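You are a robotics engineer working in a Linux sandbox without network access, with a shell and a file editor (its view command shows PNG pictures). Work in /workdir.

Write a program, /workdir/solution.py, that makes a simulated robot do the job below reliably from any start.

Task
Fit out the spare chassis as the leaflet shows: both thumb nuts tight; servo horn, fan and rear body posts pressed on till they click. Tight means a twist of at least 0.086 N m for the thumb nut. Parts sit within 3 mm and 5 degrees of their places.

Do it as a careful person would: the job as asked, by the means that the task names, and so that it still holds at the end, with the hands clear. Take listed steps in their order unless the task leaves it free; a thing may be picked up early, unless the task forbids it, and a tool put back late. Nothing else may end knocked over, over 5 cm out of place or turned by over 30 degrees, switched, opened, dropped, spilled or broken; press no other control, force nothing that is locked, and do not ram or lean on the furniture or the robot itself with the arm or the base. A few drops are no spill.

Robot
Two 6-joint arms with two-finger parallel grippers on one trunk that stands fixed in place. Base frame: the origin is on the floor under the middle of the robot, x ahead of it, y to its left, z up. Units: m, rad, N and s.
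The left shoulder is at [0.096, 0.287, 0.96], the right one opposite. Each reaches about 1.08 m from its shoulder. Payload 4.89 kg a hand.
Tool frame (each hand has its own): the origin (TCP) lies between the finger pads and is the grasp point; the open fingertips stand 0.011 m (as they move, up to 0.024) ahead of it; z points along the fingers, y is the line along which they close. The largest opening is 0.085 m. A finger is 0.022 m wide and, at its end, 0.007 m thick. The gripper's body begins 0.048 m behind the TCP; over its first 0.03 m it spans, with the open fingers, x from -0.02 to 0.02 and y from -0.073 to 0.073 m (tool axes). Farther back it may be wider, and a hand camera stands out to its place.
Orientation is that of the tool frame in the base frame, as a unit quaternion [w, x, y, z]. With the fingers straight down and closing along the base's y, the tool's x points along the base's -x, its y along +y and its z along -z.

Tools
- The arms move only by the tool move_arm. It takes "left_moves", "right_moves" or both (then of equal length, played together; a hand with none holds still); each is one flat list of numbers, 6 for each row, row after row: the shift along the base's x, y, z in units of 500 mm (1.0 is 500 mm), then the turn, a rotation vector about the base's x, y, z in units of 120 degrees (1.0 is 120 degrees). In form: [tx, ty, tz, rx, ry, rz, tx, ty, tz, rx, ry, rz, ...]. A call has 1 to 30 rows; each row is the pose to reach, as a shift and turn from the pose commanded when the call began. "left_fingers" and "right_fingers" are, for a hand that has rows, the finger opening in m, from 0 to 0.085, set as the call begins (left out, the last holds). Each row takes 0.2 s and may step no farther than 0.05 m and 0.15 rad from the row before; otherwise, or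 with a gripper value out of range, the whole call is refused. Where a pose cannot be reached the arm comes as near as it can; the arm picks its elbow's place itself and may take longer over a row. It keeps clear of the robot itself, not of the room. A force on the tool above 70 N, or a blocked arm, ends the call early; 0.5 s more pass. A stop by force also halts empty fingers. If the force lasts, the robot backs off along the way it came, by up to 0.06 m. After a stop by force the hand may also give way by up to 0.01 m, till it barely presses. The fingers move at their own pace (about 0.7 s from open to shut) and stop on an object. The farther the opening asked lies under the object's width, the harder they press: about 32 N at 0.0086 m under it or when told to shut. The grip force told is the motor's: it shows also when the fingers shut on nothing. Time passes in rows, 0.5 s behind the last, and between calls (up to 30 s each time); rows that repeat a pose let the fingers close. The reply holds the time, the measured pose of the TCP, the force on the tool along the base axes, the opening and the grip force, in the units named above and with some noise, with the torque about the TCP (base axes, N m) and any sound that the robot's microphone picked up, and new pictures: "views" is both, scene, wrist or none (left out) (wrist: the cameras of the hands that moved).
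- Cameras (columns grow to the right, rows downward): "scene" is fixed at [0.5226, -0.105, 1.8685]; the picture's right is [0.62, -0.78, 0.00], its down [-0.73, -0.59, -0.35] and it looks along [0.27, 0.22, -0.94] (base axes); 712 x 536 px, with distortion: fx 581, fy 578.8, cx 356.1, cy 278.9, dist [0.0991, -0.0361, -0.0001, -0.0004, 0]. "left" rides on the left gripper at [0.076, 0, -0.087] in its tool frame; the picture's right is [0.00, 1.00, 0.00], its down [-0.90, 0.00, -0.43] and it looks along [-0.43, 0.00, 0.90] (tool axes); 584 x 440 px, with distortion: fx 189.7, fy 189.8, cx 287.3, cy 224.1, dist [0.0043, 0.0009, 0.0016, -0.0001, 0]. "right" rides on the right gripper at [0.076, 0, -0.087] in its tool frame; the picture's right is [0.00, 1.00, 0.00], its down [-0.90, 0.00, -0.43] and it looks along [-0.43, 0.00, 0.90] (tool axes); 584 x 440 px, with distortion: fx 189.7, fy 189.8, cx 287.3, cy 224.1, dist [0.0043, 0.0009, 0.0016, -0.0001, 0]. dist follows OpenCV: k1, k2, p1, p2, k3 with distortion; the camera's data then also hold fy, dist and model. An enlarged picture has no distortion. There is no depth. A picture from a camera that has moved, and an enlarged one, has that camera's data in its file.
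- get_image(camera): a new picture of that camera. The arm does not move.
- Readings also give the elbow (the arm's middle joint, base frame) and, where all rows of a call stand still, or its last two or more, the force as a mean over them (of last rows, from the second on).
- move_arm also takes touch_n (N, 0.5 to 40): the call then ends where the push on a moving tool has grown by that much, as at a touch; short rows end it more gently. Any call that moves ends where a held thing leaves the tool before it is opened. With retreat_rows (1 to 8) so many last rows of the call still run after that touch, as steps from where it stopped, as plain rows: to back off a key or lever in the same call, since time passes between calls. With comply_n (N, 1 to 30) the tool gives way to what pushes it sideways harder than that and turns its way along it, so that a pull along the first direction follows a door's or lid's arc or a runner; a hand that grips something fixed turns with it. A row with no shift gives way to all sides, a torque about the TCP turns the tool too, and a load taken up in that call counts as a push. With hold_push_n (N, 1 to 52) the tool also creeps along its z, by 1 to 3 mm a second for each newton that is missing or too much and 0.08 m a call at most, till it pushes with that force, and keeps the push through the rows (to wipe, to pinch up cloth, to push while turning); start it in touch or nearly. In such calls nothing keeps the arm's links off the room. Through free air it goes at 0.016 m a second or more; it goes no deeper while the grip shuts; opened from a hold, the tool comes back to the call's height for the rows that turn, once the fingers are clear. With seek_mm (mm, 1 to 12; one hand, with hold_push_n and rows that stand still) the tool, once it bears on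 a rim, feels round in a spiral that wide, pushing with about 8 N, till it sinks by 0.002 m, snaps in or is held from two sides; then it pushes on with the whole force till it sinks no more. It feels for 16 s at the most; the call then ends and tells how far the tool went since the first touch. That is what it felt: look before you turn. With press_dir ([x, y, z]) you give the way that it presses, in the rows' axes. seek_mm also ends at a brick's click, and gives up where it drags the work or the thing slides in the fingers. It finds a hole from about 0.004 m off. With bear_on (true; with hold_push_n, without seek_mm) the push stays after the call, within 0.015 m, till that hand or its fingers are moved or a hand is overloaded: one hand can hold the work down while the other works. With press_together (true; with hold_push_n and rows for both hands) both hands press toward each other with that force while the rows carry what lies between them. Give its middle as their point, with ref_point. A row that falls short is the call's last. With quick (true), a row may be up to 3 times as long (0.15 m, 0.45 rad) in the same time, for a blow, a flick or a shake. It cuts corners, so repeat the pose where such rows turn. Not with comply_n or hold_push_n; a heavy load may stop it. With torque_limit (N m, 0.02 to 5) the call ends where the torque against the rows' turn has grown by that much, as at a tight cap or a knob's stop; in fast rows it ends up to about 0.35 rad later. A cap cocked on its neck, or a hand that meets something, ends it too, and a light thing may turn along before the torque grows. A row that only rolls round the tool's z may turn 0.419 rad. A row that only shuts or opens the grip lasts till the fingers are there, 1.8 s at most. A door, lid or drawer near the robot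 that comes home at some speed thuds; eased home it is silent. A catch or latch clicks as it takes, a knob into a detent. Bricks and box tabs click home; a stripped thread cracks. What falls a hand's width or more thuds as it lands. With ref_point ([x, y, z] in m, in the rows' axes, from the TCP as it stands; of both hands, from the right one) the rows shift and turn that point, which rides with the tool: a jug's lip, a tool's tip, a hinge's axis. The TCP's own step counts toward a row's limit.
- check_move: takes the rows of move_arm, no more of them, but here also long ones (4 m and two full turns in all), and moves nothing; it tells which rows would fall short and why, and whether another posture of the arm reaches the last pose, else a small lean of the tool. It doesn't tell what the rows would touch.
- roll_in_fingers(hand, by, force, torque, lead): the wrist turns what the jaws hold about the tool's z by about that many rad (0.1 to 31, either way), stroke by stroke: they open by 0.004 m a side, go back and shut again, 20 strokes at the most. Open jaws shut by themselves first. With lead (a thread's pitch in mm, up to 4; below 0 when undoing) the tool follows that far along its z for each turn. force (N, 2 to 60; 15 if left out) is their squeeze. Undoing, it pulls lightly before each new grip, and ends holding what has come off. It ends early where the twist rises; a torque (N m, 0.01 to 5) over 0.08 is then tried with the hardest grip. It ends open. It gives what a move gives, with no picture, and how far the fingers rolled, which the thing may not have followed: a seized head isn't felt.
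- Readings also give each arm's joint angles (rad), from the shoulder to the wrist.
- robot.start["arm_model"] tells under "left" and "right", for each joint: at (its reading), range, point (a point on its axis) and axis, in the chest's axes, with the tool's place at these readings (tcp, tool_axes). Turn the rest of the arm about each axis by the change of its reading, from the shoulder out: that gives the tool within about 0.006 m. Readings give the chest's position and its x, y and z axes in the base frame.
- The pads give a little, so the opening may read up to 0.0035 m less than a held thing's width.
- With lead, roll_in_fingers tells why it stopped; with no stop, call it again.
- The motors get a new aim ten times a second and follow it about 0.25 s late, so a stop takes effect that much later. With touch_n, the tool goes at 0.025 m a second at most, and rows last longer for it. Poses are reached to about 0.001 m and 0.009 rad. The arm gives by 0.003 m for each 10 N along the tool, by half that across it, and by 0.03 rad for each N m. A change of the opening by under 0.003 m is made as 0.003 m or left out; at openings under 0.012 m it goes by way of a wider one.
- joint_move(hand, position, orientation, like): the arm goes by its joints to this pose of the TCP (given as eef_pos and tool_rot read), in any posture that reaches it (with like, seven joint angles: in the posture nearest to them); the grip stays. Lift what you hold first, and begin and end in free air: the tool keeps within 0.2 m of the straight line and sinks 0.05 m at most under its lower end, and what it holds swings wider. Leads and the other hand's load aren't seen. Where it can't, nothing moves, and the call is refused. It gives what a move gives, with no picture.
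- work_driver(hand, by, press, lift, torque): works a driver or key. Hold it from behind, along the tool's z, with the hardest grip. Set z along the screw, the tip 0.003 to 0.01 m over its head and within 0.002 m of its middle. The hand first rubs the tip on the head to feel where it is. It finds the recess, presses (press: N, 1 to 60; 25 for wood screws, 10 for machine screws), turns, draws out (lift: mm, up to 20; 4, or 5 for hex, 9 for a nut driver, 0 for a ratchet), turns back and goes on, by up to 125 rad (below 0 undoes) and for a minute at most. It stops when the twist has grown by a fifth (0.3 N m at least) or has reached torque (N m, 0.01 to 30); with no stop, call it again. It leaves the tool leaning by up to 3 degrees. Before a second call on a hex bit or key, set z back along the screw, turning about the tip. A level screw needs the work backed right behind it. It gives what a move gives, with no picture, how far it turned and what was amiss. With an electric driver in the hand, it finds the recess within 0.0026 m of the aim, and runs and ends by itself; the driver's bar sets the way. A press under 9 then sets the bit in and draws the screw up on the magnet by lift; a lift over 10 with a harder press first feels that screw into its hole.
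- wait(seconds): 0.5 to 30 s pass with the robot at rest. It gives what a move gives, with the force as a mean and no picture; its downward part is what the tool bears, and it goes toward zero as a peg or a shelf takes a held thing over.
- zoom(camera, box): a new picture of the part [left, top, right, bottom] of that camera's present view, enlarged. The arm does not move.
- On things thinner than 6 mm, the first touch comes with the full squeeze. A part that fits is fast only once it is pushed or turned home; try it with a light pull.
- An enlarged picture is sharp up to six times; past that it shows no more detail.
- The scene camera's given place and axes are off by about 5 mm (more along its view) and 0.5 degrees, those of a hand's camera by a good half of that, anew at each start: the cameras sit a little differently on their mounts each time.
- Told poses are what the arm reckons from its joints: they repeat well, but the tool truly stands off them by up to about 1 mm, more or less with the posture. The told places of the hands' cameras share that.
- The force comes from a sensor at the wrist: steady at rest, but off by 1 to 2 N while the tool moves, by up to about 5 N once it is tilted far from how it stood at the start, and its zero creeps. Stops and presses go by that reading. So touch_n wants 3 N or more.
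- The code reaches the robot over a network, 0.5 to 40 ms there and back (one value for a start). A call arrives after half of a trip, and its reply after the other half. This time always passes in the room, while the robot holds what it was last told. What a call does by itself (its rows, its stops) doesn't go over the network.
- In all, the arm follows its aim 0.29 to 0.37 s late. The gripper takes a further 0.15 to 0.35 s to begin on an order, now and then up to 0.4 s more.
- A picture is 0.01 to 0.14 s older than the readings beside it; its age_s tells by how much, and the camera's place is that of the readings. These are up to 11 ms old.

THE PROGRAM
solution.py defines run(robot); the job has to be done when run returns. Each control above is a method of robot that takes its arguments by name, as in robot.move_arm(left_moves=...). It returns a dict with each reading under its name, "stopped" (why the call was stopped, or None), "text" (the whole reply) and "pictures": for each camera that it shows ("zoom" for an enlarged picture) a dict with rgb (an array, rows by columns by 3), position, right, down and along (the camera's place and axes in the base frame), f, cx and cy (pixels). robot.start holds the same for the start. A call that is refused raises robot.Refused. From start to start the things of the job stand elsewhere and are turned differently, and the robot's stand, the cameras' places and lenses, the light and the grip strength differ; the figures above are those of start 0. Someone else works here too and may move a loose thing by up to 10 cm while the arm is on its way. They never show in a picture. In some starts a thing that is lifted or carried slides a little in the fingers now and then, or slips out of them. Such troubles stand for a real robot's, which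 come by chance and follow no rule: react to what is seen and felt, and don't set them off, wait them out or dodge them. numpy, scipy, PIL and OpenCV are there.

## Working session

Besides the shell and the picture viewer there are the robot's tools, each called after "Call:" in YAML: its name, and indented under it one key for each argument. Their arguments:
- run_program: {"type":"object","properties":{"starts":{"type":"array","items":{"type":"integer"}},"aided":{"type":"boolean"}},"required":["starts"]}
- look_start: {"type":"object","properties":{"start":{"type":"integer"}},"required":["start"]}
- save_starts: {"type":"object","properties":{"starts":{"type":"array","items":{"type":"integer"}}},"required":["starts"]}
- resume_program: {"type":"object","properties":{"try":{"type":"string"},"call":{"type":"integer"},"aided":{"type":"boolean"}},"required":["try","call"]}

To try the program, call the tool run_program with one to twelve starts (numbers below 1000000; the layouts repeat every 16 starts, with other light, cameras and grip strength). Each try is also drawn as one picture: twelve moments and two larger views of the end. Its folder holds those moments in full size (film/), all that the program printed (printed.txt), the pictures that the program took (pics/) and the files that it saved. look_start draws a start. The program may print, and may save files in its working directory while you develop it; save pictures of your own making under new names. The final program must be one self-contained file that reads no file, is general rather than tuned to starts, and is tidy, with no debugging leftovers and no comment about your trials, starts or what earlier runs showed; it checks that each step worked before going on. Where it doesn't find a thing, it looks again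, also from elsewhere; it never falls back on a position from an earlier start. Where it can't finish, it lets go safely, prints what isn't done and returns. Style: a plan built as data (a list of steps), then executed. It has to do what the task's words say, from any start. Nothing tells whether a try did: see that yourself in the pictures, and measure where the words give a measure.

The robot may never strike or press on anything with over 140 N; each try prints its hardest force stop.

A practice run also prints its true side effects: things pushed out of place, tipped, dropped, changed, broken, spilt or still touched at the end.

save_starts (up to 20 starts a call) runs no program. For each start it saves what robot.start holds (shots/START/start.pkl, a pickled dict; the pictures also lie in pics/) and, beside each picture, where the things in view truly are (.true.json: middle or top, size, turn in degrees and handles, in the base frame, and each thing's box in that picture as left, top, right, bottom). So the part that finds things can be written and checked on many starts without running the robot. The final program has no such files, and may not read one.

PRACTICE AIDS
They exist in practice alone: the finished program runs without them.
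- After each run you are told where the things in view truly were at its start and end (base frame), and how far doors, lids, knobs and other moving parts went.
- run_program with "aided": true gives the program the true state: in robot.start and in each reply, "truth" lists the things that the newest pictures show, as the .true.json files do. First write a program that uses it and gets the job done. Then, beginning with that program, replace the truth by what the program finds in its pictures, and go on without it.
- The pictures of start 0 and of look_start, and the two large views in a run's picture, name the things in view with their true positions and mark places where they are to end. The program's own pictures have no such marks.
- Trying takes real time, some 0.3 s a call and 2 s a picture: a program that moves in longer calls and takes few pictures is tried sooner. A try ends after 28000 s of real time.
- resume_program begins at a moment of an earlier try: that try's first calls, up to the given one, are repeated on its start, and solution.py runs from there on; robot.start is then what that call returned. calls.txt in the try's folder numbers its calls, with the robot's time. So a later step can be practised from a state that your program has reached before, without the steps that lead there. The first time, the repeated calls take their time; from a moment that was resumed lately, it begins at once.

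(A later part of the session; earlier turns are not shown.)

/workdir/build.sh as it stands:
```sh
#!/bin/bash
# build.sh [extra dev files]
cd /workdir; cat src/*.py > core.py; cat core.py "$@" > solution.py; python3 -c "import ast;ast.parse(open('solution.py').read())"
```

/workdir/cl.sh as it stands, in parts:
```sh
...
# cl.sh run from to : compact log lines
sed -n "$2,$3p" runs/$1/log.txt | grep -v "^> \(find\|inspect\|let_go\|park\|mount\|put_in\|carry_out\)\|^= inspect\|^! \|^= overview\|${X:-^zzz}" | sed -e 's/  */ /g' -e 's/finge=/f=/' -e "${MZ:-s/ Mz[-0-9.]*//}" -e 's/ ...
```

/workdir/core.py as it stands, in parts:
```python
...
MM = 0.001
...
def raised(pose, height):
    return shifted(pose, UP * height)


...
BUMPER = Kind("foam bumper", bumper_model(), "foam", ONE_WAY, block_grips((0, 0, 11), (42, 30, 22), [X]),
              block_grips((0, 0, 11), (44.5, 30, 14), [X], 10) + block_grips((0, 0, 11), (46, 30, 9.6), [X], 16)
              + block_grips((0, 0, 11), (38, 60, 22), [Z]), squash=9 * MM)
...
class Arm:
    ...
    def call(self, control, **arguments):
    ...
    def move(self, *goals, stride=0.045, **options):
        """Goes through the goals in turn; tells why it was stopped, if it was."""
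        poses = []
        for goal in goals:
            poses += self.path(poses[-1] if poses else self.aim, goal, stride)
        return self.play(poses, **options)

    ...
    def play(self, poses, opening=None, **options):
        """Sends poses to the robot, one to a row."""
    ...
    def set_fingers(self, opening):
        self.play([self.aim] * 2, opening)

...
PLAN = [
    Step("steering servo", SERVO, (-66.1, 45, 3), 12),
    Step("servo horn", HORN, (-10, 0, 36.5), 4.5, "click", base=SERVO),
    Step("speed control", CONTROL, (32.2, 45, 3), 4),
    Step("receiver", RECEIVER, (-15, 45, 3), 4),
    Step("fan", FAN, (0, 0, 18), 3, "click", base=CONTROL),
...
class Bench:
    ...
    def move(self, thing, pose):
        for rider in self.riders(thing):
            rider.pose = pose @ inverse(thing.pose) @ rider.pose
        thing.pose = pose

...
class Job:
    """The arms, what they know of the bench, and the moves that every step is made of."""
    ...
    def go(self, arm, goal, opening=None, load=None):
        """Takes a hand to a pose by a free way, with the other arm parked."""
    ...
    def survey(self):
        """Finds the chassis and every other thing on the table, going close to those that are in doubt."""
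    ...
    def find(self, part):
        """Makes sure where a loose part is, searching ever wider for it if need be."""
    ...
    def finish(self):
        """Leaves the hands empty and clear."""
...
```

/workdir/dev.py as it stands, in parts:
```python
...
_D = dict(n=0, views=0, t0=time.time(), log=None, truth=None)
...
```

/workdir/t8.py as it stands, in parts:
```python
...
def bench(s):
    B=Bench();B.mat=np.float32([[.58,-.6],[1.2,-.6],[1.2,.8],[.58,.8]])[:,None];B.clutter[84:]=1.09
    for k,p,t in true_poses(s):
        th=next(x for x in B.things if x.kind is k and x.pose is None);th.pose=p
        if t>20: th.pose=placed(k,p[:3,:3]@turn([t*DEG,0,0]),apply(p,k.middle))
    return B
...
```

Call:
run_program:
  starts: [54,55,56,57,58,59,60,61,62,63,64,68]
  aided: true

```text
start 54: the program ran to its end; ended at 1223 s after 754 calls; force stops 0; side effects: none; picture: runs/029_start54/film.png
truly, at the start (base frame, m): spare chassis middle [0.665, 0.255, 0.776], turned -81.0 degrees; saddle pack middle [0.891, -0.097, 0.751], turned 157.0 degrees; saddle pack middle [0.659, -0.052, 0.751], turned -43.0 degrees; battery strap middle [0.96, -0.196, 0.746], turned -154.0 degrees; steering servo middle [0.975, 0.479, 0.76], turned -141.0 degrees; radio receiver middle [0.855, 0.343, 0.748], turned 80.0 degrees; speed control middle [0.888, 0.283, 0.75], turned -118.0 degrees; foam bumper middle [0.939, 0.694, 0.751], turned -23.0 degrees; bumper plate middle [0.941, 0.395, 0.746], turned 159.0 degrees; thumb nut middle [0.754, -0.02, 0.76], turned -90.0 degrees; body post middle [0.842, -0.02, 0.779], turned -90.0 degrees; thumb nut middle [0.787, 0.012, 0.751], turned -92.0 degrees; body post middle [0.886, -0.02, 0.779], turned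 -90.0 degrees; servo horn middle [0.745, 0.51, 0.761], turned -90.0 degrees; cooling fan middle [1.024, -0.001, 0.746], turned -99.0 degrees
truly, at the end (base frame, m): spare chassis middle [0.663, 0.254, 0.776], turned -81.0 degrees; saddle pack middle [0.625, 0.196, 0.754], turned -82.0 degrees; saddle pack middle [0.614, 0.266, 0.754], turned -81.0 degrees; battery strap middle [0.618, 0.231, 0.771], turned -82.0 degrees; steering servo middle [0.7, 0.31, 0.763], turned -81.0 degrees; radio receiver middle [0.707, 0.26, 0.751], turned -81.0 degrees; speed control middle [0.715, 0.212, 0.753], turned 99.0 degrees; foam bumper middle [0.638, 0.416, 0.754], turned -81.0 degrees; bumper plate middle [0.639, 0.41, 0.771], turned -172.0 degrees; thumb nut middle [0.631, 0.151, 0.774], turned -112.0 degrees; body post middle [0.662, 0.078, 0.805], turned -85.0 degrees; thumb nut middle [0.607, 0.311, 0.774], turned 25.0 degrees; body post middle [0.715, 0.086, 0.805], turned -90.0 degrees; servo horn middle [0.69, 0.319, 0.785], turned -82.0 degrees; cooling fan middle [0.715, 0.212, 0.767], turned -171.0 degrees
all in place
failed [] real 2468 cpu 258 robot 1223 calls 753

start 55: the program ran to its end; ended at 1316 s after 766 calls; force stops 0; side effects: none; picture: runs/029_start55/film.png
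truly, at the start (base frame, m): spare chassis middle [0.746, 0.267, 0.776], turned 86.0 degrees; saddle pack middle [0.845, -0.214, 0.751], turned 88.0 degrees; saddle pack middle [0.923, -0.1, 0.751], turned -40.0 degrees; battery strap middle [0.717, -0.129, 0.746], turned -70.0 degrees; steering servo middle [0.643, 0.563, 0.76], turned -156.0 degrees; radio receiver middle [0.944, 0.315, 0.748], turned 178.0 degrees; speed control middle [0.9, 0.459, 0.75], turned -109.0 degrees; foam bumper middle [1.045, 0.511, 0.751], turned 132.0 degrees; bumper plate middle [0.795, 0.7, 0.746], turned -74.0 degrees; thumb nut middle [0.754, -0.02, 0.76], turned -90.0 degrees; body post middle [0.842, -0.02, 0.779], turned -90.0 degrees; thumb nut middle [0.806, 0.0, 0.751], turned -86.0 degrees; body post middle [0.886, -0.02, 0.779], turned -90.0 degrees; servo horn middle [0.745, 0.51, 0.761], turned -90.0 degrees; cooling fan middle [0.891, 0.137, 0.746], turned -110.0 degrees
truly, at the end (base frame, m): spare chassis middle [0.745, 0.266, 0.776], turned 86.0 degrees; saddle pack middle [0.79, 0.243, 0.754], turned 86.0 degrees; saddle pack middle [0.795, 0.315, 0.754], turned 86.0 degrees; battery strap middle [0.793, 0.279, 0.771], turned 85.0 degrees; steering servo middle [0.697, 0.22, 0.763], turned 86.0 degrees; radio receiver middle [0.701, 0.271, 0.751], turned -94.0 degrees; speed control middle [0.705, 0.319, 0.753], turned -94.0 degrees; foam bumper middle [0.734, 0.104, 0.754], turned 86.0 degrees; bumper plate middle [0.734, 0.108, 0.771], turned 176.0 degrees; thumb nut middle [0.799, 0.36, 0.774], turned -125.0 degrees; body post middle [0.785, 0.438, 0.805], turned -45.0 degrees; thumb nut middle [0.787, 0.198, 0.774], turned 0.0 degrees; body post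 middle [0.731, 0.442, 0.805], turned -47.0 degrees; servo horn middle [0.705, 0.209, 0.785], turned 85.0 degrees; cooling fan middle [0.705, 0.319, 0.767], turned -4.0 degrees
all in place
failed [] real 2649 cpu 256 robot 1316 calls 765

start 56: the program ran to its end; ended at 1548 s after 926 calls; force stops 0; side effects: none; picture: runs/029_start56/film.png
truly, at the start (base frame, m): spare chassis middle [0.725, 0.067, 0.776], turned -94.0 degrees; saddle pack middle [0.742, -0.365, 0.751], turned 8.0 degrees; saddle pack middle [0.879, -0.045, 0.751], turned 108.0 degrees; battery strap middle [0.717, -0.177, 0.756], turned -177.0 degrees; steering servo middle [0.858, 0.415, 0.76], turned 144.0 degrees; radio receiver middle [1.005, 0.249, 0.748], turned 75.0 degrees; speed control middle [0.913, 0.098, 0.75], turned 145.0 degrees; foam bumper middle [0.782, 0.455, 0.751], turned -174.0 degrees; bumper plate middle [0.945, 0.488, 0.746], turned -84.0 degrees; thumb nut middle [0.754, -0.22, 0.76], turned -90.0 degrees; body post middle [0.842, -0.22, 0.779], turned -90.0 degrees; thumb nut middle [0.809, -0.216, 0.755], turned -86.0 degrees; body post middle [0.886, -0.22, 0.779], turned -90.0 degrees; servo horn middle [0.745, 0.31, 0.761], turned -90.0 degrees; cooling fan middle [0.902, -0.306, 0.746], turned 84.0 degrees
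truly, at the end (base frame, m): spare chassis middle [0.724, 0.067, 0.776], turned -94.0 degrees; saddle pack middle [0.674, 0.018, 0.754], turned 86.0 degrees; saddle pack middle [0.679, 0.09, 0.754], turned 86.0 degrees; battery strap middle [0.676, 0.054, 0.772], turned -94.0 degrees; steering servo middle [0.773, 0.113, 0.763], turned -93.0 degrees; radio receiver middle [0.769, 0.062, 0.751], turned -94.0 degrees; speed control middle [0.766, 0.015, 0.753], turned 86.0 degrees; foam bumper middle [0.736, 0.229, 0.754], turned -94.0 degrees; bumper plate middle [0.736, 0.224, 0.771], turned 176.0 degrees; thumb nut middle [0.683, 0.135, 0.774], turned 163.0 degrees; body post middle [0.739, -0.109, 0.805], turned -81.0 degrees; thumb nut middle [0.671, -0.027, 0.774], turned -106.0 degrees; body post middle [0.685, -0.105, 0.805], turned -83.0 degrees; servo horn middle [0.765, 0.124, 0.785], turned -93.0 degrees; cooling fan middle [0.766, 0.015, 0.767], turned 86.0 degrees
At the receiver: the left arm did not arrive (stopped in row 1 (left hand): the held thing left the tool; the commanded pose is now the measured one).
At the front battery pack: the right arm did not arrive (stopped in row 22 (right hand): the held thing left the tool; the commanded pose is now the measured one).
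At the front battery pack: the right arm did not arrive (stopped in row 9 (right hand): the held thing left the tool; the commanded pose is now the measured one).
At the rear battery pack: the right arm did not arrive (stopped in row 4 (right hand): the held thing left the tool; the commanded pose is now the measured one).
At the foam bumper: the foam bumper could not be lined up.
At the foam bumper: the left arm did not arrive (stopped in row 4 (left hand): the held thing left the tool; the commanded pose is now the measured one).
At the foam bumper: the foam bumper did not come up as it was gripped.
At the foam bumper: the foam bumper is not in the fingers as it was.
At the foam bumper: the left arm did not arrive (stopped in row 4 (left hand): the held thing left the tool; the commanded pose is now the measured one).
At the foam bumper: the left arm did not arrive (stopped in row 4 (left hand): the held thing left the tool; the commanded pose is now the measured one).
At the foam bumper: the fingers did not close on the foam bumper.
At the bumper plate: the left arm did not arrive (stopped in row 6 (left hand): the held thing left the tool; the commanded pose is now the measured one).
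 **horn 0,1,-2 y1 T0
failed [] real 3039 cpu 341 robot 1548 calls 925

start 57: the program ran to its end; ended at 1352 s after 803 calls; force stops 0; side effects: none; picture: runs/029_start57/film.png
truly, at the start (base frame, m): spare chassis middle [0.811, 0.178, 0.776], turned -92.0 degrees; saddle pack middle [0.82, -0.293, 0.751], turned -58.0 degrees; saddle pack middle [1.046, -0.15, 0.751], turned -47.0 degrees; battery strap middle [0.791, -0.04, 0.748], turned 167.0 degrees; steering servo middle [0.675, 0.503, 0.76], turned 62.0 degrees; radio receiver middle [0.968, 0.159, 0.748], turned -95.0 degrees; speed control middle [0.954, 0.261, 0.75], turned 154.0 degrees; foam bumper middle [0.971, 0.496, 0.751], turned -95.0 degrees; bumper plate middle [0.951, 0.368, 0.746], turned -108.0 degrees; thumb nut middle [0.754, -0.12, 0.76], turned -90.0 degrees; body post middle [0.842, -0.12, 0.779], turned -90.0 degrees; thumb nut middle [0.798, -0.12, 0.76], turned -90.0 degrees; body post middle [0.886, -0.12, 0.779], turned -90.0 degrees; servo horn middle [0.745, 0.41, 0.761], turned -90.0 degrees; cooling fan middle [0.961, 0.027, 0.746], turned 134.0 degrees
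truly, at the end (base frame, m): spare chassis middle [0.809, 0.177, 0.776], turned -92.0 degrees; saddle pack middle [0.763, 0.198, 0.754], turned 88.0 degrees; saddle pack middle [0.762, 0.126, 0.754], turned -92.0 degrees; battery strap middle [0.761, 0.162, 0.771], turned -92.0 degrees; steering servo middle [0.856, 0.226, 0.763], turned -91.0 degrees; radio receiver middle [0.855, 0.175, 0.751], turned -92.0 degrees; speed control middle [0.853, 0.127, 0.753], turned 89.0 degrees; foam bumper middle [0.813, 0.339, 0.754], turned -92.0 degrees; bumper plate middle [0.814, 0.334, 0.771], turned 178.0 degrees; thumb nut middle [0.76, 0.081, 0.774], turned -116.0 degrees; body post middle [0.778, 0.004, 0.805], turned -80.0 degrees; thumb nut middle [0.764, 0.243, 0.774], turned -172.0 degrees; body post middle [0.831, 0.002, 0.805], turned -89.0 degrees; servo horn middle [0.847, 0.236, 0.785], turned -92.0 degrees; cooling fan middle [0.853, 0.127, 0.767], turned 89.0 degrees
At the receiver: the receiver is no longer where it was.
all in place
failed [] real 2747 cpu 313 robot 1352 calls 802

start 58: the program ran to its end; ended at 1219 s after 726 calls; force stops 0; side effects: none; picture: runs/029_start58/film.png
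truly, at the start (base frame, m): spare chassis middle [0.713, 0.144, 0.776], turned -86.0 degrees; saddle pack middle [0.742, -0.235, 0.751], turned -8.0 degrees; saddle pack middle [0.963, -0.045, 0.751], turned 88.0 degrees; battery strap middle [0.874, 0.062, 0.746], turned 79.0 degrees; steering servo middle [0.923, 0.537, 0.76], turned 45.0 degrees; radio receiver middle [0.657, 0.369, 0.748], turned -65.0 degrees; speed control middle [0.91, 0.23, 0.75], turned 141.0 degrees; foam bumper middle [1.037, 0.463, 0.751], turned -91.0 degrees; bumper plate middle [0.791, 0.509, 0.746], turned -61.0 degrees; thumb nut middle [0.754, -0.17, 0.76], turned -90.0 degrees; body post middle [0.842, -0.17, 0.779], turned -90.0 degrees; thumb nut middle [0.8, -0.147, 0.751], turned -89.0 degrees; body post middle [0.886, -0.17, 0.779], turned -90.0 degrees; servo horn middle [0.745, 0.36, 0.761], turned -90.0 degrees; cooling fan middle [0.958, 0.141, 0.746], turned -4.0 degrees
truly, at the end (base frame, m): spare chassis middle [0.711, 0.143, 0.776], turned -86.0 degrees; saddle pack middle [0.663, 0.159, 0.754], turned 94.0 degrees; saddle pack middle [0.669, 0.088, 0.754], turned 94.0 degrees; battery strap middle [0.665, 0.123, 0.771], turned 94.0 degrees; steering servo middle [0.753, 0.196, 0.763], turned -86.0 degrees; radio receiver middle [0.756, 0.145, 0.751], turned -86.0 degrees; speed control middle [0.76, 0.097, 0.753], turned 93.0 degrees; foam bumper middle [0.699, 0.306, 0.754], turned -87.0 degrees; bumper plate middle [0.7, 0.301, 0.771], turned 4.0 degrees; thumb nut middle [0.671, 0.043, 0.774], turned -42.0 degrees; body post middle [0.75, -0.029, 0.805], turned -84.0 degrees; thumb nut middle [0.66, 0.204, 0.774], turned 55.0 degrees; body post middle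 [0.696, -0.033, 0.805], turned -83.0 degrees; servo horn middle [0.744, 0.205, 0.785], turned -86.0 degrees; cooling fan middle [0.76, 0.097, 0.767], turned -87.0 degrees
At the foam bumper: the fingers did not close on the foam bumper.
At the foam bumper: the left arm did not arrive (stopped in row 3 (left hand): the held thing left the tool; the commanded pose is now the measured one).
At the foam bumper: the left arm did not arrive (stopped in row 2 (left hand): the held thing left the tool; the commanded pose is now the measured one).
 **horn 1,1,-2 y0 T0
failed [] real 2509 cpu 251 robot 1219 calls 725

start 59: the program ran to its end; ended at 1300 s after 784 calls; force stops 0; side effects: none; picture: runs/029_start59/film.png
truly, at the start (base frame, m): spare chassis middle [0.75, 0.102, 0.776], turned -95.0 degrees; saddle pack middle [0.687, -0.278, 0.751], turned -140.0 degrees; saddle pack middle [0.853, -0.31, 0.751], turned -178.0 degrees; battery strap middle [0.82, -0.131, 0.762], turned 0.0 degrees; steering servo middle [0.676, 0.591, 0.76], turned -14.0 degrees; radio receiver middle [0.918, 0.507, 0.748], turned 18.0 degrees; speed control middle [0.978, -0.12, 0.75], turned -43.0 degrees; foam bumper middle [0.736, 0.435, 0.751], turned 97.0 degrees; bumper plate middle [0.982, 0.387, 0.746], turned 15.0 degrees; thumb nut middle [0.754, -0.17, 0.76], turned -90.0 degrees; body post middle [0.842, -0.17, 0.779], turned -90.0 degrees; thumb nut middle [0.798, -0.17, 0.76], turned -90.0 degrees; body post middle [0.886, -0.17, 0.779], turned -90.0 degrees; servo horn middle [0.745, 0.36, 0.761], turned -90.0 degrees; cooling fan middle [0.899, -0.02, 0.746], turned 177.0 degrees
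truly, at the end (base frame, m): spare chassis middle [0.749, 0.101, 0.776], turned -95.0 degrees; saddle pack middle [0.698, 0.054, 0.754], turned -96.0 degrees; saddle pack middle [0.704, 0.125, 0.754], turned -95.0 degrees; battery strap middle [0.7, 0.09, 0.771], turned 84.0 degrees; steering servo middle [0.799, 0.147, 0.763], turned -96.0 degrees; radio receiver middle [0.793, 0.096, 0.751], turned -95.0 degrees; speed control middle [0.79, 0.049, 0.753], turned -95.0 degrees; foam bumper middle [0.764, 0.263, 0.754], turned -95.0 degrees; bumper plate middle [0.764, 0.258, 0.771], turned -6.0 degrees; thumb nut middle [0.693, 0.009, 0.774], turned -51.0 degrees; body post middle [0.706, -0.069, 0.805], turned -77.0 degrees; thumb nut middle [0.709, 0.171, 0.774], turned 111.0 degrees; body post middle [0.759, -0.074, 0.805], turned -92.0 degrees; servo horn middle [0.791, 0.158, 0.785], turned -96.0 degrees; cooling fan middle [0.79, 0.049, 0.767], turned -95.0 degrees
At the front battery pack: the right arm did not arrive (stopped in row 5 (right hand): the held thing left the tool; the commanded pose is now the measured one).
 **horn -0,1,-2 y-1 T0
failed [] real 2680 cpu 276 robot 1300 calls 783

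start 60: the program ran to its end; ended at 1134 s after 697 calls; force stops 0; side effects: none; picture: runs/029_start60/film.png
truly, at the start (base frame, m): spare chassis middle [0.722, 0.028, 0.776], turned -72.0 degrees; saddle pack middle [0.663, -0.228, 0.751], turned -74.0 degrees; saddle pack middle [0.946, -0.416, 0.751], turned 37.0 degrees; battery strap middle [0.952, -0.095, 0.746], turned 77.0 degrees; steering servo middle [0.832, 0.382, 0.76], turned -172.0 degrees; radio receiver middle [0.974, 0.347, 0.748], turned -125.0 degrees; speed control middle [0.937, 0.218, 0.75], turned 146.0 degrees; foam bumper middle [0.935, 0.516, 0.751], turned 169.0 degrees; bumper plate middle [0.733, 0.444, 0.746], turned -94.0 degrees; thumb nut middle [0.749, -0.208, 0.751], turned -102.0 degrees; body post middle [0.842, -0.22, 0.779], turned -90.0 degrees; thumb nut middle [0.789, -0.202, 0.751], turned -88.0 degrees; body post middle [0.886, -0.22, 0.779], turned -90.0 degrees; servo horn middle [0.745, 0.31, 0.761], turned -90.0 degrees; cooling fan middle [0.846, -0.277, 0.746], turned 158.0 degrees
truly, at the end (base frame, m): spare chassis middle [0.721, 0.027, 0.776], turned -72.0 degrees; saddle pack middle [0.671, 0.032, 0.754], turned -72.0 degrees; saddle pack middle [0.694, -0.036, 0.754], turned -72.0 degrees; battery strap middle [0.681, -0.002, 0.771], turned 108.0 degrees; steering servo middle [0.749, 0.089, 0.763], turned -72.0 degrees; radio receiver middle [0.765, 0.04, 0.751], turned 108.0 degrees; speed control middle [0.78, -0.005, 0.753], turned 108.0 degrees; foam bumper middle [0.671, 0.182, 0.754], turned -71.0 degrees; bumper plate middle [0.673, 0.177, 0.771], turned -162.0 degrees; thumb nut middle [0.707, -0.079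, 0.774], turned -95.0 degrees; body post middle [0.749, -0.146, 0.805], turned -70.0 degrees; thumb nut middle [0.657, 0.075, 0.774], turned -119.0 degrees; body post middle [0.801, -0.13, 0.805], turned -83.0 degrees; servo horn middle [0.738, 0.095, 0.785], turned -71.0 degrees; cooling fan middle [0.78, -0.005, 0.767], turned -162.0 degrees
At the foam bumper: the foam bumper is not in the fingers as it was.
 **horn 1,1,-2 y1 T0
failed [] real 2370 cpu 230 robot 1134 calls 696

start 61: the program ran to its end; ended at 1214 s after 746 calls; force stops 0; side effects: none; picture: runs/029_start61/film.png
truly, at the start (base frame, m): spare chassis middle [0.711, 0.214, 0.776], turned -88.0 degrees; saddle pack middle [0.963, -0.246, 0.751], turned 53.0 degrees; saddle pack middle [0.872, 0.192, 0.751], turned -162.0 degrees; battery strap middle [0.735, -0.196, 0.746], turned -165.0 degrees; steering servo middle [0.7, 0.535, 0.76], turned -122.0 degrees; radio receiver middle [0.92, 0.448, 0.748], turned 141.0 degrees; speed control middle [0.994, 0.045, 0.75], turned 90.0 degrees; foam bumper middle [0.827, 0.611, 0.751], turned -121.0 degrees; bumper plate middle [0.975, 0.46, 0.746], turned 98.0 degrees; thumb nut middle [0.773, -0.08, 0.751], turned -93.0 degrees; body post middle [0.842, -0.07, 0.779], turned -90.0 degrees; thumb nut middle [0.798, -0.07, 0.76], turned -90.0 degrees; body post middle [0.886, -0.07, 0.779], turned -90.0 degrees; servo horn middle [0.745, 0.46, 0.761], turned -90.0 degrees; cooling fan middle [0.914, 0.112, 0.746], turned 153.0 degrees
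truly, at the end (base frame, m): spare chassis middle [0.71, 0.213, 0.776], turned -87.0 degrees; saddle pack middle [0.662, 0.231, 0.754], turned 93.0 degrees; saddle pack middle [0.666, 0.16, 0.754], turned 93.0 degrees; battery strap middle [0.663, 0.195, 0.771], turned -87.0 degrees; steering servo middle [0.753, 0.266, 0.763], turned -87.0 degrees; radio receiver middle [0.755, 0.214, 0.751], turned 92.0 degrees; speed control middle [0.757, 0.166, 0.753], turned 93.0 degrees; foam bumper middle [0.702, 0.375, 0.754], turned -87.0 degrees; bumper plate middle [0.702, 0.371, 0.771], turned 2.0 degrees; thumb nut middle [0.66, 0.276, 0.774], turned 159.0 degrees; body post middle [0.691, 0.038, 0.805], turned -71.0 degrees; thumb nut middle [0.668, 0.114, 0.774], turned -28.0 degrees; body post middle [0.745, 0.041, 0.805], turned -87.0 degrees; servo horn middle [0.744, 0.275, 0.785], turned -87.0 degrees; cooling fan middle [0.757, 0.166, 0.767], turned 93.0 degrees
 **horn -0,1,-2 y0 T0
failed [] real 2505 cpu 228 robot 1214 calls 745

start 62: the program ran to its end; ended at 1437 s after 827 calls; force stops 0; side effects: none; picture: runs/029_start62/film.png
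truly, at the start (base frame, m): spare chassis middle [0.817, 0.147, 0.776], turned -96.0 degrees; saddle pack middle [0.957, -0.217, 0.751], turned -131.0 degrees; saddle pack middle [0.646, -0.128, 0.751], turned 154.0 degrees; battery strap middle [0.82, -0.081, 0.762], turned 0.0 degrees; steering servo middle [0.645, 0.383, 0.76], turned -18.0 degrees; radio receiver middle [1.002, 0.516, 0.748], turned 179.0 degrees; speed control middle [0.999, -0.051, 0.75], turned -118.0 degrees; foam bumper middle [0.791, 0.539, 0.751], turned 168.0 degrees; bumper plate middle [0.655, 0.168, 0.746], turned 80.0 degrees; thumb nut middle [0.754, -0.12, 0.76], turned -90.0 degrees; body post middle [0.842, -0.12, 0.779], turned -90.0 degrees; thumb nut middle [0.798, -0.12, 0.76], turned -90.0 degrees; body post middle [0.886, -0.12, 0.779], turned -90.0 degrees; servo horn middle [0.745, 0.41, 0.761], turned -90.0 degrees; cooling fan middle [0.99, 0.062, 0.746], turned 8.0 degrees
truly, at the end (base frame, m): spare chassis middle [0.816, 0.148, 0.776], turned -96.0 degrees; saddle pack middle [0.765, 0.101, 0.754], turned -96.0 degrees; saddle pack middle [0.772, 0.172, 0.754], turned 84.0 degrees; battery strap middle [0.768, 0.136, 0.771], turned 84.0 degrees; steering servo middle [0.866, 0.193, 0.763], turned -96.0 degrees; radio receiver middle [0.86, 0.143, 0.751], turned 84.0 degrees; speed control middle [0.857, 0.094, 0.753], turned 84.0 degrees; foam bumper middle [0.832, 0.309, 0.754], turned -96.0 degrees; bumper plate middle [0.832, 0.305, 0.771], turned 174.0 degrees; thumb nut middle [0.76, 0.056, 0.774], turned -132.0 degrees; body post middle [0.772, -0.023, 0.805], turned -81.0 degrees; thumb nut middle [0.776, 0.217, 0.774], turned 168.0 degrees; body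 post middle [0.826, -0.028, 0.805], turned -82.0 degrees; servo horn middle [0.858, 0.204, 0.785], turned -97.0 degrees; cooling fan middle [0.857, 0.094, 0.767], turned -6.0 degrees
At the speed control: the speed control is no longer where it was.
At the bumper plate: the fingers did not close on the bumper plate.
At the bumper plate: the bumper plate is no longer where it was.
all in place
failed [] real 2858 cpu 327 robot 1437 calls 826

start 63: the program ran to its end; ended at 2142 s after 1291 calls; force stops 0; side effects: none; picture: runs/029_start63/film.png
truly, at the start (base frame, m): spare chassis middle [0.791, 0.068, 0.776], turned -92.0 degrees; saddle pack middle [0.72, -0.43, 0.751], turned -25.0 degrees; saddle pack middle [0.954, -0.284, 0.751], turned 15.0 degrees; battery strap middle [0.82, -0.181, 0.762], turned 0.0 degrees; steering servo middle [0.806, 0.422, 0.76], turned -65.0 degrees; radio receiver middle [0.645, 0.248, 0.748], turned -178.0 degrees; speed control middle [1.0, 0.06, 0.75], turned -164.0 degrees; foam bumper middle [0.97, 0.283, 0.751], turned 0.0 degrees; bumper plate middle [0.961, 0.469, 0.746], turned 103.0 degrees; thumb nut middle [0.775, -0.225, 0.754], turned -102.0 degrees; body post middle [0.842, -0.22, 0.779], turned -90.0 degrees; thumb nut middle [0.81, -0.223, 0.755], turned -96.0 degrees; body post middle [0.886, -0.22, 0.779], turned -90.0 degrees; servo horn middle [0.745, 0.31, 0.761], turned -90.0 degrees; cooling fan middle [0.964, -0.042, 0.746], turned 164.0 degrees
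truly, at the end (base frame, m): spare chassis middle [0.789, 0.067, 0.776], turned -92.0 degrees; saddle pack middle [0.744, 0.088, 0.754], turned 88.0 degrees; saddle pack middle [0.741, 0.016, 0.754], turned 88.0 degrees; battery strap middle [0.742, 0.052, 0.771], turned 88.0 degrees; steering servo middle [0.836, 0.115, 0.763], turned -92.0 degrees; radio receiver middle [0.834, 0.064, 0.751], turned 88.0 degrees; speed control middle [0.833, 0.016, 0.753], turned 88.0 degrees; foam bumper middle [0.794, 0.229, 0.754], turned -92.0 degrees; bumper plate middle [0.795, 0.225, 0.771], turned 178.0 degrees; thumb nut middle [0.74, -0.029, 0.774], turned -27.0 degrees; body post middle [0.811, -0.108, 0.805], turned -82.0 degrees; thumb nut middle [0.745, 0.133, 0.774], turned 103.0 degrees; body post middle [0.757, -0.106, 0.805], turned -75.0 degrees; servo horn middle [0.828, 0.126, 0.785], turned -92.0 degrees; cooling fan middle [0.833, 0.017, 0.767], turned -92.0 degrees
At the speed control: the left arm did not arrive (stopped in row 5 (left hand): the held thing left the tool; the commanded pose is now the measured one).
At the fan: the right arm did not arrive (stopped in row 5 (right hand): the held thing left the tool; the commanded pose is now the measured one).
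At the fan: the fan does not click.
At the fan: the fan does not click.
At the fan: the fan does not click.
At the fan: the fan does not click.
At the fan: the fan does not click.
At the fan: the fan does not click.
At the fan: the fan does not click.
At the rear thumb nut: the nut does not take the thread this way up.
 **horn -0,1,-2 y0 T0; **fan 0,1,0 y0 T180
failed ['fan'] real 3648 cpu 439 robot 2142 calls 1290

start 64: the program ran to its end; ended at 1436 s after 883 calls; force stops 0; side effects: none; picture: runs/029_start64/film.png
truly, at the start (base frame, m): spare chassis middle [0.712, 0.206, 0.776], turned -76.0 degrees; saddle pack middle [0.904, -0.254, 0.751], turned 92.0 degrees; saddle pack middle [0.834, -0.181, 0.751], turned 89.0 degrees; battery strap middle [0.767, -0.035, 0.762], turned -1.0 degrees; steering servo middle [0.819, 0.563, 0.76], turned -142.0 degrees; radio receiver middle [0.899, 0.199, 0.748], turned -107.0 degrees; speed control middle [0.984, 0.419, 0.75], turned 82.0 degrees; foam bumper middle [1.033, 0.528, 0.751], turned -138.0 degrees; bumper plate middle [0.711, 0.556, 0.746], turned -98.0 degrees; thumb nut middle [0.754, -0.07, 0.76], turned -90.0 degrees; body post middle [0.842, -0.07, 0.779], turned -90.0 degrees; thumb nut middle [0.798, -0.07, 0.76], turned -90.0 degrees; body post middle [0.886, -0.07, 0.779], turned -90.0 degrees; servo horn middle [0.745, 0.46, 0.761], turned -90.0 degrees; cooling fan middle [0.896, -0.137, 0.746], turned 62.0 degrees
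truly, at the end (base frame, m): spare chassis middle [0.71, 0.204, 0.776], turned -75.0 degrees; saddle pack middle [0.66, 0.212, 0.754], turned 105.0 degrees; saddle pack middle [0.678, 0.142, 0.754], turned -75.0 degrees; battery strap middle [0.668, 0.177, 0.771], turned -75.0 degrees; steering servo middle [0.741, 0.264, 0.763], turned -75.0 degrees; radio receiver middle [0.753, 0.215, 0.751], turned 105.0 degrees; speed control middle [0.766, 0.169, 0.753], turned -75.0 degrees; foam bumper middle [0.668, 0.361, 0.754], turned -75.0 degrees; bumper plate middle [0.669, 0.357, 0.771], turned -165.0 degrees; thumb nut middle [0.69, 0.099, 0.774], turned -118.0 degrees; body post middle [0.781, 0.043, 0.805], turned -74.0 degrees; thumb nut middle [0.648, 0.255, 0.774], turned 84.0 degrees; body post middle [0.729, 0.029, 0.805], turned -76.0 degrees; servo horn middle [0.73, 0.272, 0.785], turned -76.0 degrees; cooling fan middle [0.766, 0.169, 0.767], turned 105.0 degrees
At the battery strap: the fingers did not close on the battery strap.
At the foam bumper: the fingers did not close on the foam bumper.
At the foam bumper: the foam bumper is not in the fingers as it was.
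At the foam bumper: the left arm did not arrive (stopped in row 4 (left hand): the held thing left the tool; the commanded pose is now the measured one).
At the foam bumper: the left arm did not arrive (stopped in row 4 (left hand): the held thing left the tool; the commanded pose is now the measured one).
At the foam bumper: the fingers did not close on the foam bumper.
At the foam bumper: the left arm did not arrive (stopped in row 3 (left hand): the held thing left the tool; the commanded pose is now the measured one).
 **horn -0,1,-2 y-1 T0
failed [] real 2888 cpu 336 robot 1436 calls 882

start 68: the program ran to its end; ended at 1300 s after 762 calls; force stops 0; side effects: none; picture: runs/029_start68/film.png
truly, at the start (base frame, m): spare chassis middle [0.748, 0.054, 0.776], turned -96.0 degrees; saddle pack middle [0.627, -0.276, 0.751], turned -91.0 degrees; saddle pack middle [0.892, -0.293, 0.751], turned -136.0 degrees; battery strap middle [0.773, -0.361, 0.746], turned 87.0 degrees; steering servo middle [0.667, 0.344, 0.76], turned -14.0 degrees; radio receiver middle [0.946, 0.221, 0.748], turned 91.0 degrees; speed control middle [0.979, 0.344, 0.75], turned -45.0 degrees; foam bumper middle [0.941, 0.464, 0.751], turned -165.0 degrees; bumper plate middle [0.801, 0.357, 0.75], turned 82.0 degrees; thumb nut middle [0.765, -0.205, 0.751], turned -101.0 degrees; body post middle [0.842, -0.22, 0.779], turned -90.0 degrees; thumb nut middle [0.811, -0.206, 0.751], turned -98.0 degrees; body post middle [0.886, -0.22, 0.779], turned -90.0 degrees; servo horn middle [0.745, 0.31, 0.761], turned -90.0 degrees; cooling fan middle [0.967, 0.093, 0.746], turned -3.0 degrees
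truly, at the end (base frame, m): spare chassis middle [0.747, 0.054, 0.776], turned -96.0 degrees; saddle pack middle [0.695, 0.007, 0.754], turned -97.0 degrees; saddle pack middle [0.703, 0.079, 0.754], turned -96.0 degrees; battery strap middle [0.699, 0.043, 0.771], turned -97.0 degrees; steering servo middle [0.797, 0.098, 0.763], turned -96.0 degrees; radio receiver middle [0.792, 0.048, 0.751], turned 84.0 degrees; speed control middle [0.786, 0.001, 0.753], turned -96.0 degrees; foam bumper middle [0.765, 0.216, 0.754], turned -96.0 degrees; bumper plate middle [0.764, 0.211, 0.771], turned -7.0 degrees; thumb nut middle [0.69, -0.037, 0.774], turned 81.0 degrees; body post middle [0.755, -0.122, 0.805], turned -77.0 degrees; thumb nut middle [0.708, 0.124, 0.774], turned 159.0 degrees; body post middle [0.701, -0.116, 0.805], turned -92.0 degrees; servo horn middle [0.789, 0.109, 0.785], turned -96.0 degrees; cooling fan middle [0.786, 0.001, 0.767], turned -6.0 degrees
At the rear battery pack: the right arm did not arrive (stopped in row 5 (right hand): the held thing left the tool; the commanded pose is now the measured one).
At the front thumb nut: the thumb nut is no longer where it was.
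 **horn 1,-0,-2 y0 T0
failed [] real 2705 cpu 264 robot 1300 calls 761
```

```bash
cd /workdir; for s in 56 58 64 60; do echo "== $s"; awk '/^STATE 10/,/^STATE 11/' runs/029_start$s/log.txt | grep -A7 "^> pick\|finge=0.03[0-9]* ->\|PRINT" | grep "PRINT\|^> pick\|fit pick\|g[1-9]\|finge=0.03\|left the tool" | grep -v "^--" | sed -e 's/  */ /g' -e 's/ Mz[-0-9.]*//' -e 's/stopped in row \([0-9]*\).*held thing.*/LEFT\1/' -e 's/PRINT At the foam bumper/!!/' -e 's/fit pick foam bumper share.*->/at/' -e 's/> pick foam bumper//' -e 's/#[0-9]* [0-9]*s move//' | cut -c1-80; done
```

```text
== 56
 left c3.0 lean 0/0 w42/54/46
 at [782.2 455.8 739.8] T0.1 y-174.2
  2 finge=0.033 -> [782.3 455.7 777.2] L0 F[ 0.5 -0.1 1.7] w35.2 g7 LEFT2
  4 -> [781.8 455.5 791.9] L0 F[ 0.4 -0.3 0.8] w34.6 g7 
  14 -> [736.8 228.9 864.3] L0 F[ 0.8 -0.3 1.2] w34.6 g7 
!!: the foam bumper could not be lined up.
  6 -> [739.8 390.3 848.1] L21 F[ 0.7 -0.6 1.2] w34.6 g7 
  28 touch=3 -> [739.5 389.8 776.7] L21 F[0.4 0.2 1.5] w34.6 g7 TOUCH 
 left c3.6 lean 0/0 w42/54/46
 at [746.2 390.2 739.8] T0.1 y-88.3
  2 finge=0.033 -> [746.6 389.9 777.5] L0 F[ 0.6 -0.3 1.6] w30.1 g20 LEFT2
  4 -> [745.7 389.7 791.3] L0 F[ 0. -0.8 1.2] w23.7 g0 LEFT4
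! lift the left arm did not arrive (LEFT4
! mount the left arm did not arrive (LEFT4
!!: the left arm did not arrive (LEFT4
 left c3.6 lean 0/0 w42/54/46
 at [745.8 390.4 739.7] T0.1 y-88.0
  2 finge=0.033 -> [745.5 390.1 777.1] L0 F[ 0.3 -0.5 1.3] w36.5 g19 LEFT2
!!: the foam bumper did not come up as it was gripped.
 left c3.9 lean 7/7 w42/54/46
 at [745.2 390.6 739.9] T0.2 y-88.0
  2 finge=0.033 -> [745.7 390.1 776. ] L8 F[ 0.7 -0.7 1.5] w38.1 g2 LEFT2
  4 -> [745.8 389.5 791. ] L8 F[ 0.6 -0.4 0.9] w33.3 g8 
  6 -> [737. 230.2 862.9] L7 F[ 0.7 -0.4 0.6] w33.3 g8 
!!: the foam bumper is not in the fingers as it was.
  6 -> [740.4 389.4 857.2] L7 F[ 0.2 -0.8 1.7] w41.6 g32 
  28 touch=3 -> [740.6 390.1 783.6] L8 F[ 1.2 -0.2 2.3] w41.6 g32 TOUCH 
 left c3.9 lean 8/8 w42/54/46
 at [741.3 390.7 739.8] T0.1 y-89.8
  2 finge=0.033 -> [740.4 391.1 776.4] L8 F[0.6 0. 1.2] w33.9 g8 
  4 -> [740.3 390.9 791.7] L8 F[ 0.7 -0.4 0.9] w35.5 g0 LEFT4
! lift the left arm did not arrive (LEFT4
! mount the left arm did not arrive (LEFT4
!!: the left arm did not arrive (LEFT4
 left c3.9 lean 8/8 w42/54/46
 at [741. 391.7 739.8] T0.1 y-89.8
  2 finge=0.033 -> [740.3 391.5 776.4] L8 F[ 1. -0.3 1.1] w32.6 g20 
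  4 -> [740.2 391.6 791.3] L8 F[ 0.5 -0.8 0.7] w32.3 g0 LEFT4
! lift the left arm did not arrive (LEFT4
! mount the left arm did not arrive (LEFT4
!!: the left arm did not arrive (LEFT4
 left c3.9 lean 8/8 w42/54/46
 at [741.1 392.2 739.9] T0.0 y-90.0
  2 finge=0.033 -> [740.8 392.2 776.1] L7 F[ 0.7 -0.4 1.4] w37.1 g15 LEFT2
!!: the fingers did not close on the foam bumper.
 left c4.4 lean 0/0 w42/54/46
 at [740.1 391.9 739.8] T0.0 y-90.1
  2 finge=0.033 -> [739.5 392. 776.9] L0 F[0.2 0. 1.3] w39.7 g14 LEFT2
  4 -> [740. 391.8 791.8] L0 F[ 0.1 -0.5 0.9] w34.9 g6 
  6 -> [735.4 230.5 863.9] L0 F[0.1 0.3 0.9] w34.9 g6 
== 58
 left c7.2 lean 15/15 w42/54/46
 at [1035.9 463.4 740.7] T0.1 y-90.6
  2 finge=0.033 -> [1020.4 463.9 777.3] L15 F[-0.2 -0.4 0.4] w37.6 g4 LEFT2
!!: the fingers did not close on the foam bumper.
 left c8.0 lean 15/15 w42/54/46
 at [1035.8 463.4 740.4] T0.2 y-90.7
  2 finge=0.033 -> [1020.3 463.5 777. ] L15 F[-1.5 -0.3 3.6] w29.3 g23 
  4 -> [1019.8 463.2 785. ] L15 F[ 0.7 -0.4 -0.2] w37.6 g20 LEFT3
! lift the left arm did not arrive (LEFT3
! mount the left arm did not arrive (LEFT3
!!: the left arm did not arrive (LEFT3
  5 -> [1019.5 463.3 850.4] L15 F[ 0. -0.4 -0.2] w32.5 g0 LEFT2
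! recover the left arm did not arrive (LEFT2
!!: the left arm did not arrive (LEFT2
 left c8.0 lean 15/15 w42/54/46
 at [1037. 463.7 740.3] T0.2 y-92.4
  2 finge=0.033 -> [1022.1 464. 777.5] L15 F[-0.1 -0.5 2.2] w34.0 g8 
  4 -> [1022.2 463.3 791.9] L15 F[-0.2 0. -0.2] w34.0 g8 
  11 -> [686.6 304.5 863.4] L15 F[0.4 0.1 0.4] w34.0 g8 
== 64
 left c2.5 lean 45/45 w42/54/50
 at [1033.6 528.3 740.3] T0.1 y-137.5
  2 finge=0.033 -> [1028. 533.8 764.6] L45 F[-0.1 2.5 0.8] w34.7 g6 
  4 -> [1028. 534. 778.8] L45 F[-0.3 1.9 -0.9] w34.7 g6 
  9 -> [854.9 335.4 793.7] L45 F[-0.6 1.3 -0.5] w34.7 g6 
 left c2.9 lean 0/0 w42/54/46
 at [861. 329.5 740.3] T0.2 y-134.9
  2 finge=0.033 -> [860.7 329.3 777.4] L0 F[-1. 0.2 1.3] w36.0 g16 LEFT2
!!: the fingers did not close on the foam bumper.
 left c3.7 lean 0/0 w42/54/46
 at [861. 328.8 740.2] T0.3 y-134.9
  2 finge=0.033 -> [861.1 328.8 778.8] L1 F[-1.4 0.3 4. ] w33.3 g10 
  4 -> [860.6 328.7 793. ] L1 F[-0.1 0.8 -0.3] w33.3 g9 
  11 -> [670.2 362.2 864.7] L0 F[ 0.2 0.2 -0.2] w33.3 g9 
!!: the foam bumper is not in the fingers as it was.
  7 -> [880.3 370. 857.6] L1 F[-0.1 0.6 1.1] w41.9 g38 
  28 touch=3 -> [880.8 369.9 782.1] L1 F[-0.5 0.5 1.2] w41.9 g38 TOUCH 
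 left c3.9 lean 8/7 w42/54/46
 at [879.1 370. 740.2] T0.3 y-75.1
  2 finge=0.033 -> [879.6 369.9 777.8] L8 F[-1.4 0.2 3.9] w30.4 g25 
  4 -> [879.9 369.8 791.5] L8 F[-0.1 0.6 0. ] w32.0 g0 LEFT4
! lift the left arm did not arrive (LEFT4
! mount the left arm did not arrive (LEFT4
!!: the left arm did not arrive (LEFT4
 left c3.9 lean 8/7 w42/54/46
 at [879.3 370.3 740.2] T0.3 y-75.4
  2 finge=0.033 -> [880.1 369.9 777.6] L8 F[-0.2 -0.1 1.4] w33.3 g11 LEFT2
  4 -> [879.7 369.7 792.3] L8 F[-0.4 0.4 0.7] w34.0 g0 LEFT4
! lift the left arm did not arrive (LEFT4
! mount the left arm did not arrive (LEFT4
!!: the left arm did not arrive (LEFT4
 left c3.9 lean 8/8 w42/54/46
 at [879. 370.3 740.2] T0.3 y-75.5
  2 finge=0.033 -> [879.4 370. 776.5] L8 F[-1. 0.6 0.8] w36.3 g13 
!!: the fingers did not close on the foam bumper.
 left c4.0 lean 7/7 w42/54/46
 at [879.1 369.8 740.2] T0.2 y-75.4
  2 finge=0.033 -> [878.5 369.9 775.2] L7 F[0.5 0.6 0.5] w37.0 g4 
  4 -> [878.4 369.7 786.4] L7 F[ 0.6 0.7 -0.4] w35.3 g6 LEFT3
! lift the left arm did not arrive (LEFT3
! mount the left arm did not arrive (LEFT3
!!: the left arm did not arrive (LEFT3
  3 -> [879. 369.5 855.9] L7 F[-0.1 0.6 -0.3] w34.7 g6 
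  28 touch=3 -> [879.3 369.9 777.5] L7 F[0.4 0.4 1.1] w34.7 g6 TOUCH 
 left c4.4 lean 0/0 w42/54/46
 at [880.1 370.2 740.3] T0.2 y-75.1
  2 finge=0.033 -> [879.9 370.1 777.7] L0 F[-0.1 0.5 0.3] w38.0 g3 LEFT2
  4 -> [879.1 369.9 793.1] L0 F[ 0.7 0.5 -0.6] w34.7 g6 
  7 -> [669.8 361.8 865. ] L0 F[ 0.1 -0.3 0.3] w34.7 g6 
== 60
 left c3.1 lean 0/0 w42/54/46
 at [933.9 516. 739.9] T0.1 y168.6
  2 finge=0.033 -> [934.7 516.3 779. ] L0 F[-0.1 -0.9 3.1] w35.2 g6 
  4 -> [933.9 516.6 792.3] L0 F[-0.3 -1.1 -0.5] w34.8 g6 
  19 -> [672.7 182.9 864.6] L0 F[-0.1 -1. 0.1] w34.8 g6 
!!: the foam bumper is not in the fingers as it was.
  6 -> [840. 230.1 857.5] L0 F[-0.5 -0.7 0. ] w42.0 g34 
  28 touch=3 -> [840.4 230.1 777.9] L1 F[ 0. -0.6 0.8] w42.0 g34 TOUCH 
 left c4.1 lean 8/8 w42/54/46
 at [840.9 230.2 739.9] T0.1 y-89.8
  2 finge=0.033 -> [840.6 230.2 777.8] L8 F[ 0.4 -1.5 2.5] w35.2 g6 
  4 -> [839.9 229.9 792.6] L8 F[ 0.1 -1. -0.4] w35.2 g6 
  6 -> [670.5 183.9 863.2] L8 F[ 0.6 -0.9 -0.3] w34.8 g6 
```

```bash
cd /workdir && cat > x1.py <<'E'
def run(robot):
    job = _D['job'] = Job(robot); job.survey()
    step = PLAN[10]; part = next(t for t in job.bench.things if t.kind is BUMPER)
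    job.find(part)
    route, final = job.bench.route(list(job.arms.values()), part, step)
    arm = route.arm; part.pose = route.source; hand = part.pose @ route.grasp
    job.go(arm, raised(hand, 0.05), route.opening); arm.move(hand, stride=5 * MM, touch_n=4)
    R = job.readings; out = open('exp.txt', 'w')
    def st(s): return '%.1f/%.0f%s' % (arm.width / MM, R[arm.name + '_grasp_force'], '!' if s else '')
    for rep in range(3):
        for name, prof in (('33', [33]), ('37', [37]), ('39', [39]), ('44,37', [44, 37]), ('43,39', [43, 39]), ('44,40,37', [44, 40, 37]), ('44,40,37,33', [44, 40, 37, 33]), ('25', [25])):
            line = []
            for f in prof: line.append(st(arm.play([arm.aim] * 2, f * MM)))
            line.append('|')
            for _ in range(2): line.append(st(arm.call('wait', seconds=0.5)))
            line.append('up'); line.append(st(arm.move(raised(hand, 0.012), stride=5 * MM)))
            for _ in range(2): line.append(st(arm.call('wait', seconds=0.5)))
            line.append('down'); line.append(st(arm.move(hand, stride=5 * MM)))
            arm.set_fingers(route.opening)
            out.write('%-12s %s\n' % (name, ' '.join(line))); out.flush()
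    job.finish()
E
./build.sh dev.py x1.py
```

```text
(no output)
```

Call:
run_program:
  starts: [56,64]
  aided: true

```text
start 56: the program ran to its end; ended at 424 s after 286 calls; force stops 0; side effects: none; picture: runs/030_start56/film.png
truly, at the start (base frame, m): spare chassis middle [0.725, 0.067, 0.776], turned -94.0 degrees; saddle pack middle [0.742, -0.365, 0.751], turned 8.0 degrees; saddle pack middle [0.879, -0.045, 0.751], turned 108.0 degrees; battery strap middle [0.717, -0.177, 0.756], turned -177.0 degrees; steering servo middle [0.858, 0.415, 0.76], turned 144.0 degrees; radio receiver middle [1.005, 0.249, 0.748], turned 75.0 degrees; speed control middle [0.913, 0.098, 0.75], turned 145.0 degrees; foam bumper middle [0.782, 0.455, 0.751], turned -174.0 degrees; bumper plate middle [0.945, 0.488, 0.746], turned -84.0 degrees; thumb nut middle [0.754, -0.22, 0.76], turned -90.0 degrees; body post middle [0.842, -0.22, 0.779], turned -90.0 degrees; thumb nut middle [0.809, -0.216, 0.755], turned -86.0 degrees; body post middle [0.886, -0.22, 0.779], turned -90.0 degrees; servo horn middle [0.745, 0.31, 0.761], turned -90.0 degrees; cooling fan middle [0.902, -0.306, 0.746], turned 84.0 degrees
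truly, at the end (base frame, m): spare chassis middle [0.725, 0.067, 0.776], turned -94.0 degrees; saddle pack middle [0.742, -0.365, 0.751], turned 8.0 degrees; saddle pack middle [0.879, -0.045, 0.751], turned 108.0 degrees; battery strap middle [0.717, -0.177, 0.756], turned -177.0 degrees; steering servo middle [0.858, 0.415, 0.76], turned 144.0 degrees; radio receiver middle [1.005, 0.249, 0.748], turned 75.0 degrees; speed control middle [0.913, 0.098, 0.75], turned 145.0 degrees; foam bumper middle [0.782, 0.454, 0.751], turned -174.0 degrees; bumper plate middle [0.945, 0.488, 0.746], turned -84.0 degrees; thumb nut middle [0.754, -0.22, 0.76], turned -90.0 degrees; body post middle [0.842, -0.22, 0.779], turned -90.0 degrees; thumb nut middle [0.809, -0.216, 0.755], turned -86.0 degrees; body post middle [0.886, -0.22, 0.779], turned -90.0 degrees; servo horn middle [0.745, 0.31, 0.761], turned -90.0 degrees; cooling fan middle [0.902, -0.306, 0.746], turned 84.0 degrees

start 64: the program ran to its end; ended at 426 s after 284 calls; force stops 0; side effects: none; picture: runs/030_start64/film.png
truly, at the start (base frame, m): spare chassis middle [0.712, 0.206, 0.776], turned -76.0 degrees; saddle pack middle [0.904, -0.254, 0.751], turned 92.0 degrees; saddle pack middle [0.834, -0.181, 0.751], turned 89.0 degrees; battery strap middle [0.767, -0.035, 0.762], turned -1.0 degrees; steering servo middle [0.819, 0.563, 0.76], turned -142.0 degrees; radio receiver middle [0.899, 0.199, 0.748], turned -107.0 degrees; speed control middle [0.984, 0.419, 0.75], turned 82.0 degrees; foam bumper middle [1.033, 0.528, 0.751], turned -138.0 degrees; bumper plate middle [0.711, 0.556, 0.746], turned -98.0 degrees; thumb nut middle [0.754, -0.07, 0.76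], turned -90.0 degrees; body post middle [0.842, -0.07, 0.779], turned -90.0 degrees; thumb nut middle [0.798, -0.07, 0.76], turned -90.0 degrees; body post middle [0.886, -0.07, 0.779], turned -90.0 degrees; servo horn middle [0.745, 0.46, 0.761], turned -90.0 degrees; cooling fan middle [0.896, -0.137, 0.746], turned 62.0 degrees
truly, at the end (base frame, m): spare chassis middle [0.712, 0.206, 0.776], turned -76.0 degrees; saddle pack middle [0.904, -0.254, 0.751], turned 92.0 degrees; saddle pack middle [0.834, -0.181, 0.751], turned 89.0 degrees; battery strap middle [0.767, -0.035, 0.762], turned -1.0 degrees; steering servo middle [0.819, 0.563, 0.76], turned -142.0 degrees; radio receiver middle [0.899, 0.199, 0.748], turned -107.0 degrees; speed control middle [0.984, 0.419, 0.75], turned 82.0 degrees; foam bumper middle [1.04, 0.52, 0.751], turned -138.0 degrees; bumper plate middle [0.711, 0.556, 0.746], turned -98.0 degrees; thumb nut middle [0.754, -0.07, 0.76], turned -90.0 degrees; body post middle [0.842, -0.07, 0.779], turned -90.0 degrees; thumb nut middle [0.798, -0.07, 0.76], turned -90.0 degrees; body post middle [0.886, -0.07, 0.779], turned -90.0 degrees; servo horn middle [0.745, 0.46, 0.761], turned -90.0 degrees; cooling fan middle [0.896, -0.137, 0.746], turned 62.0 degrees
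```

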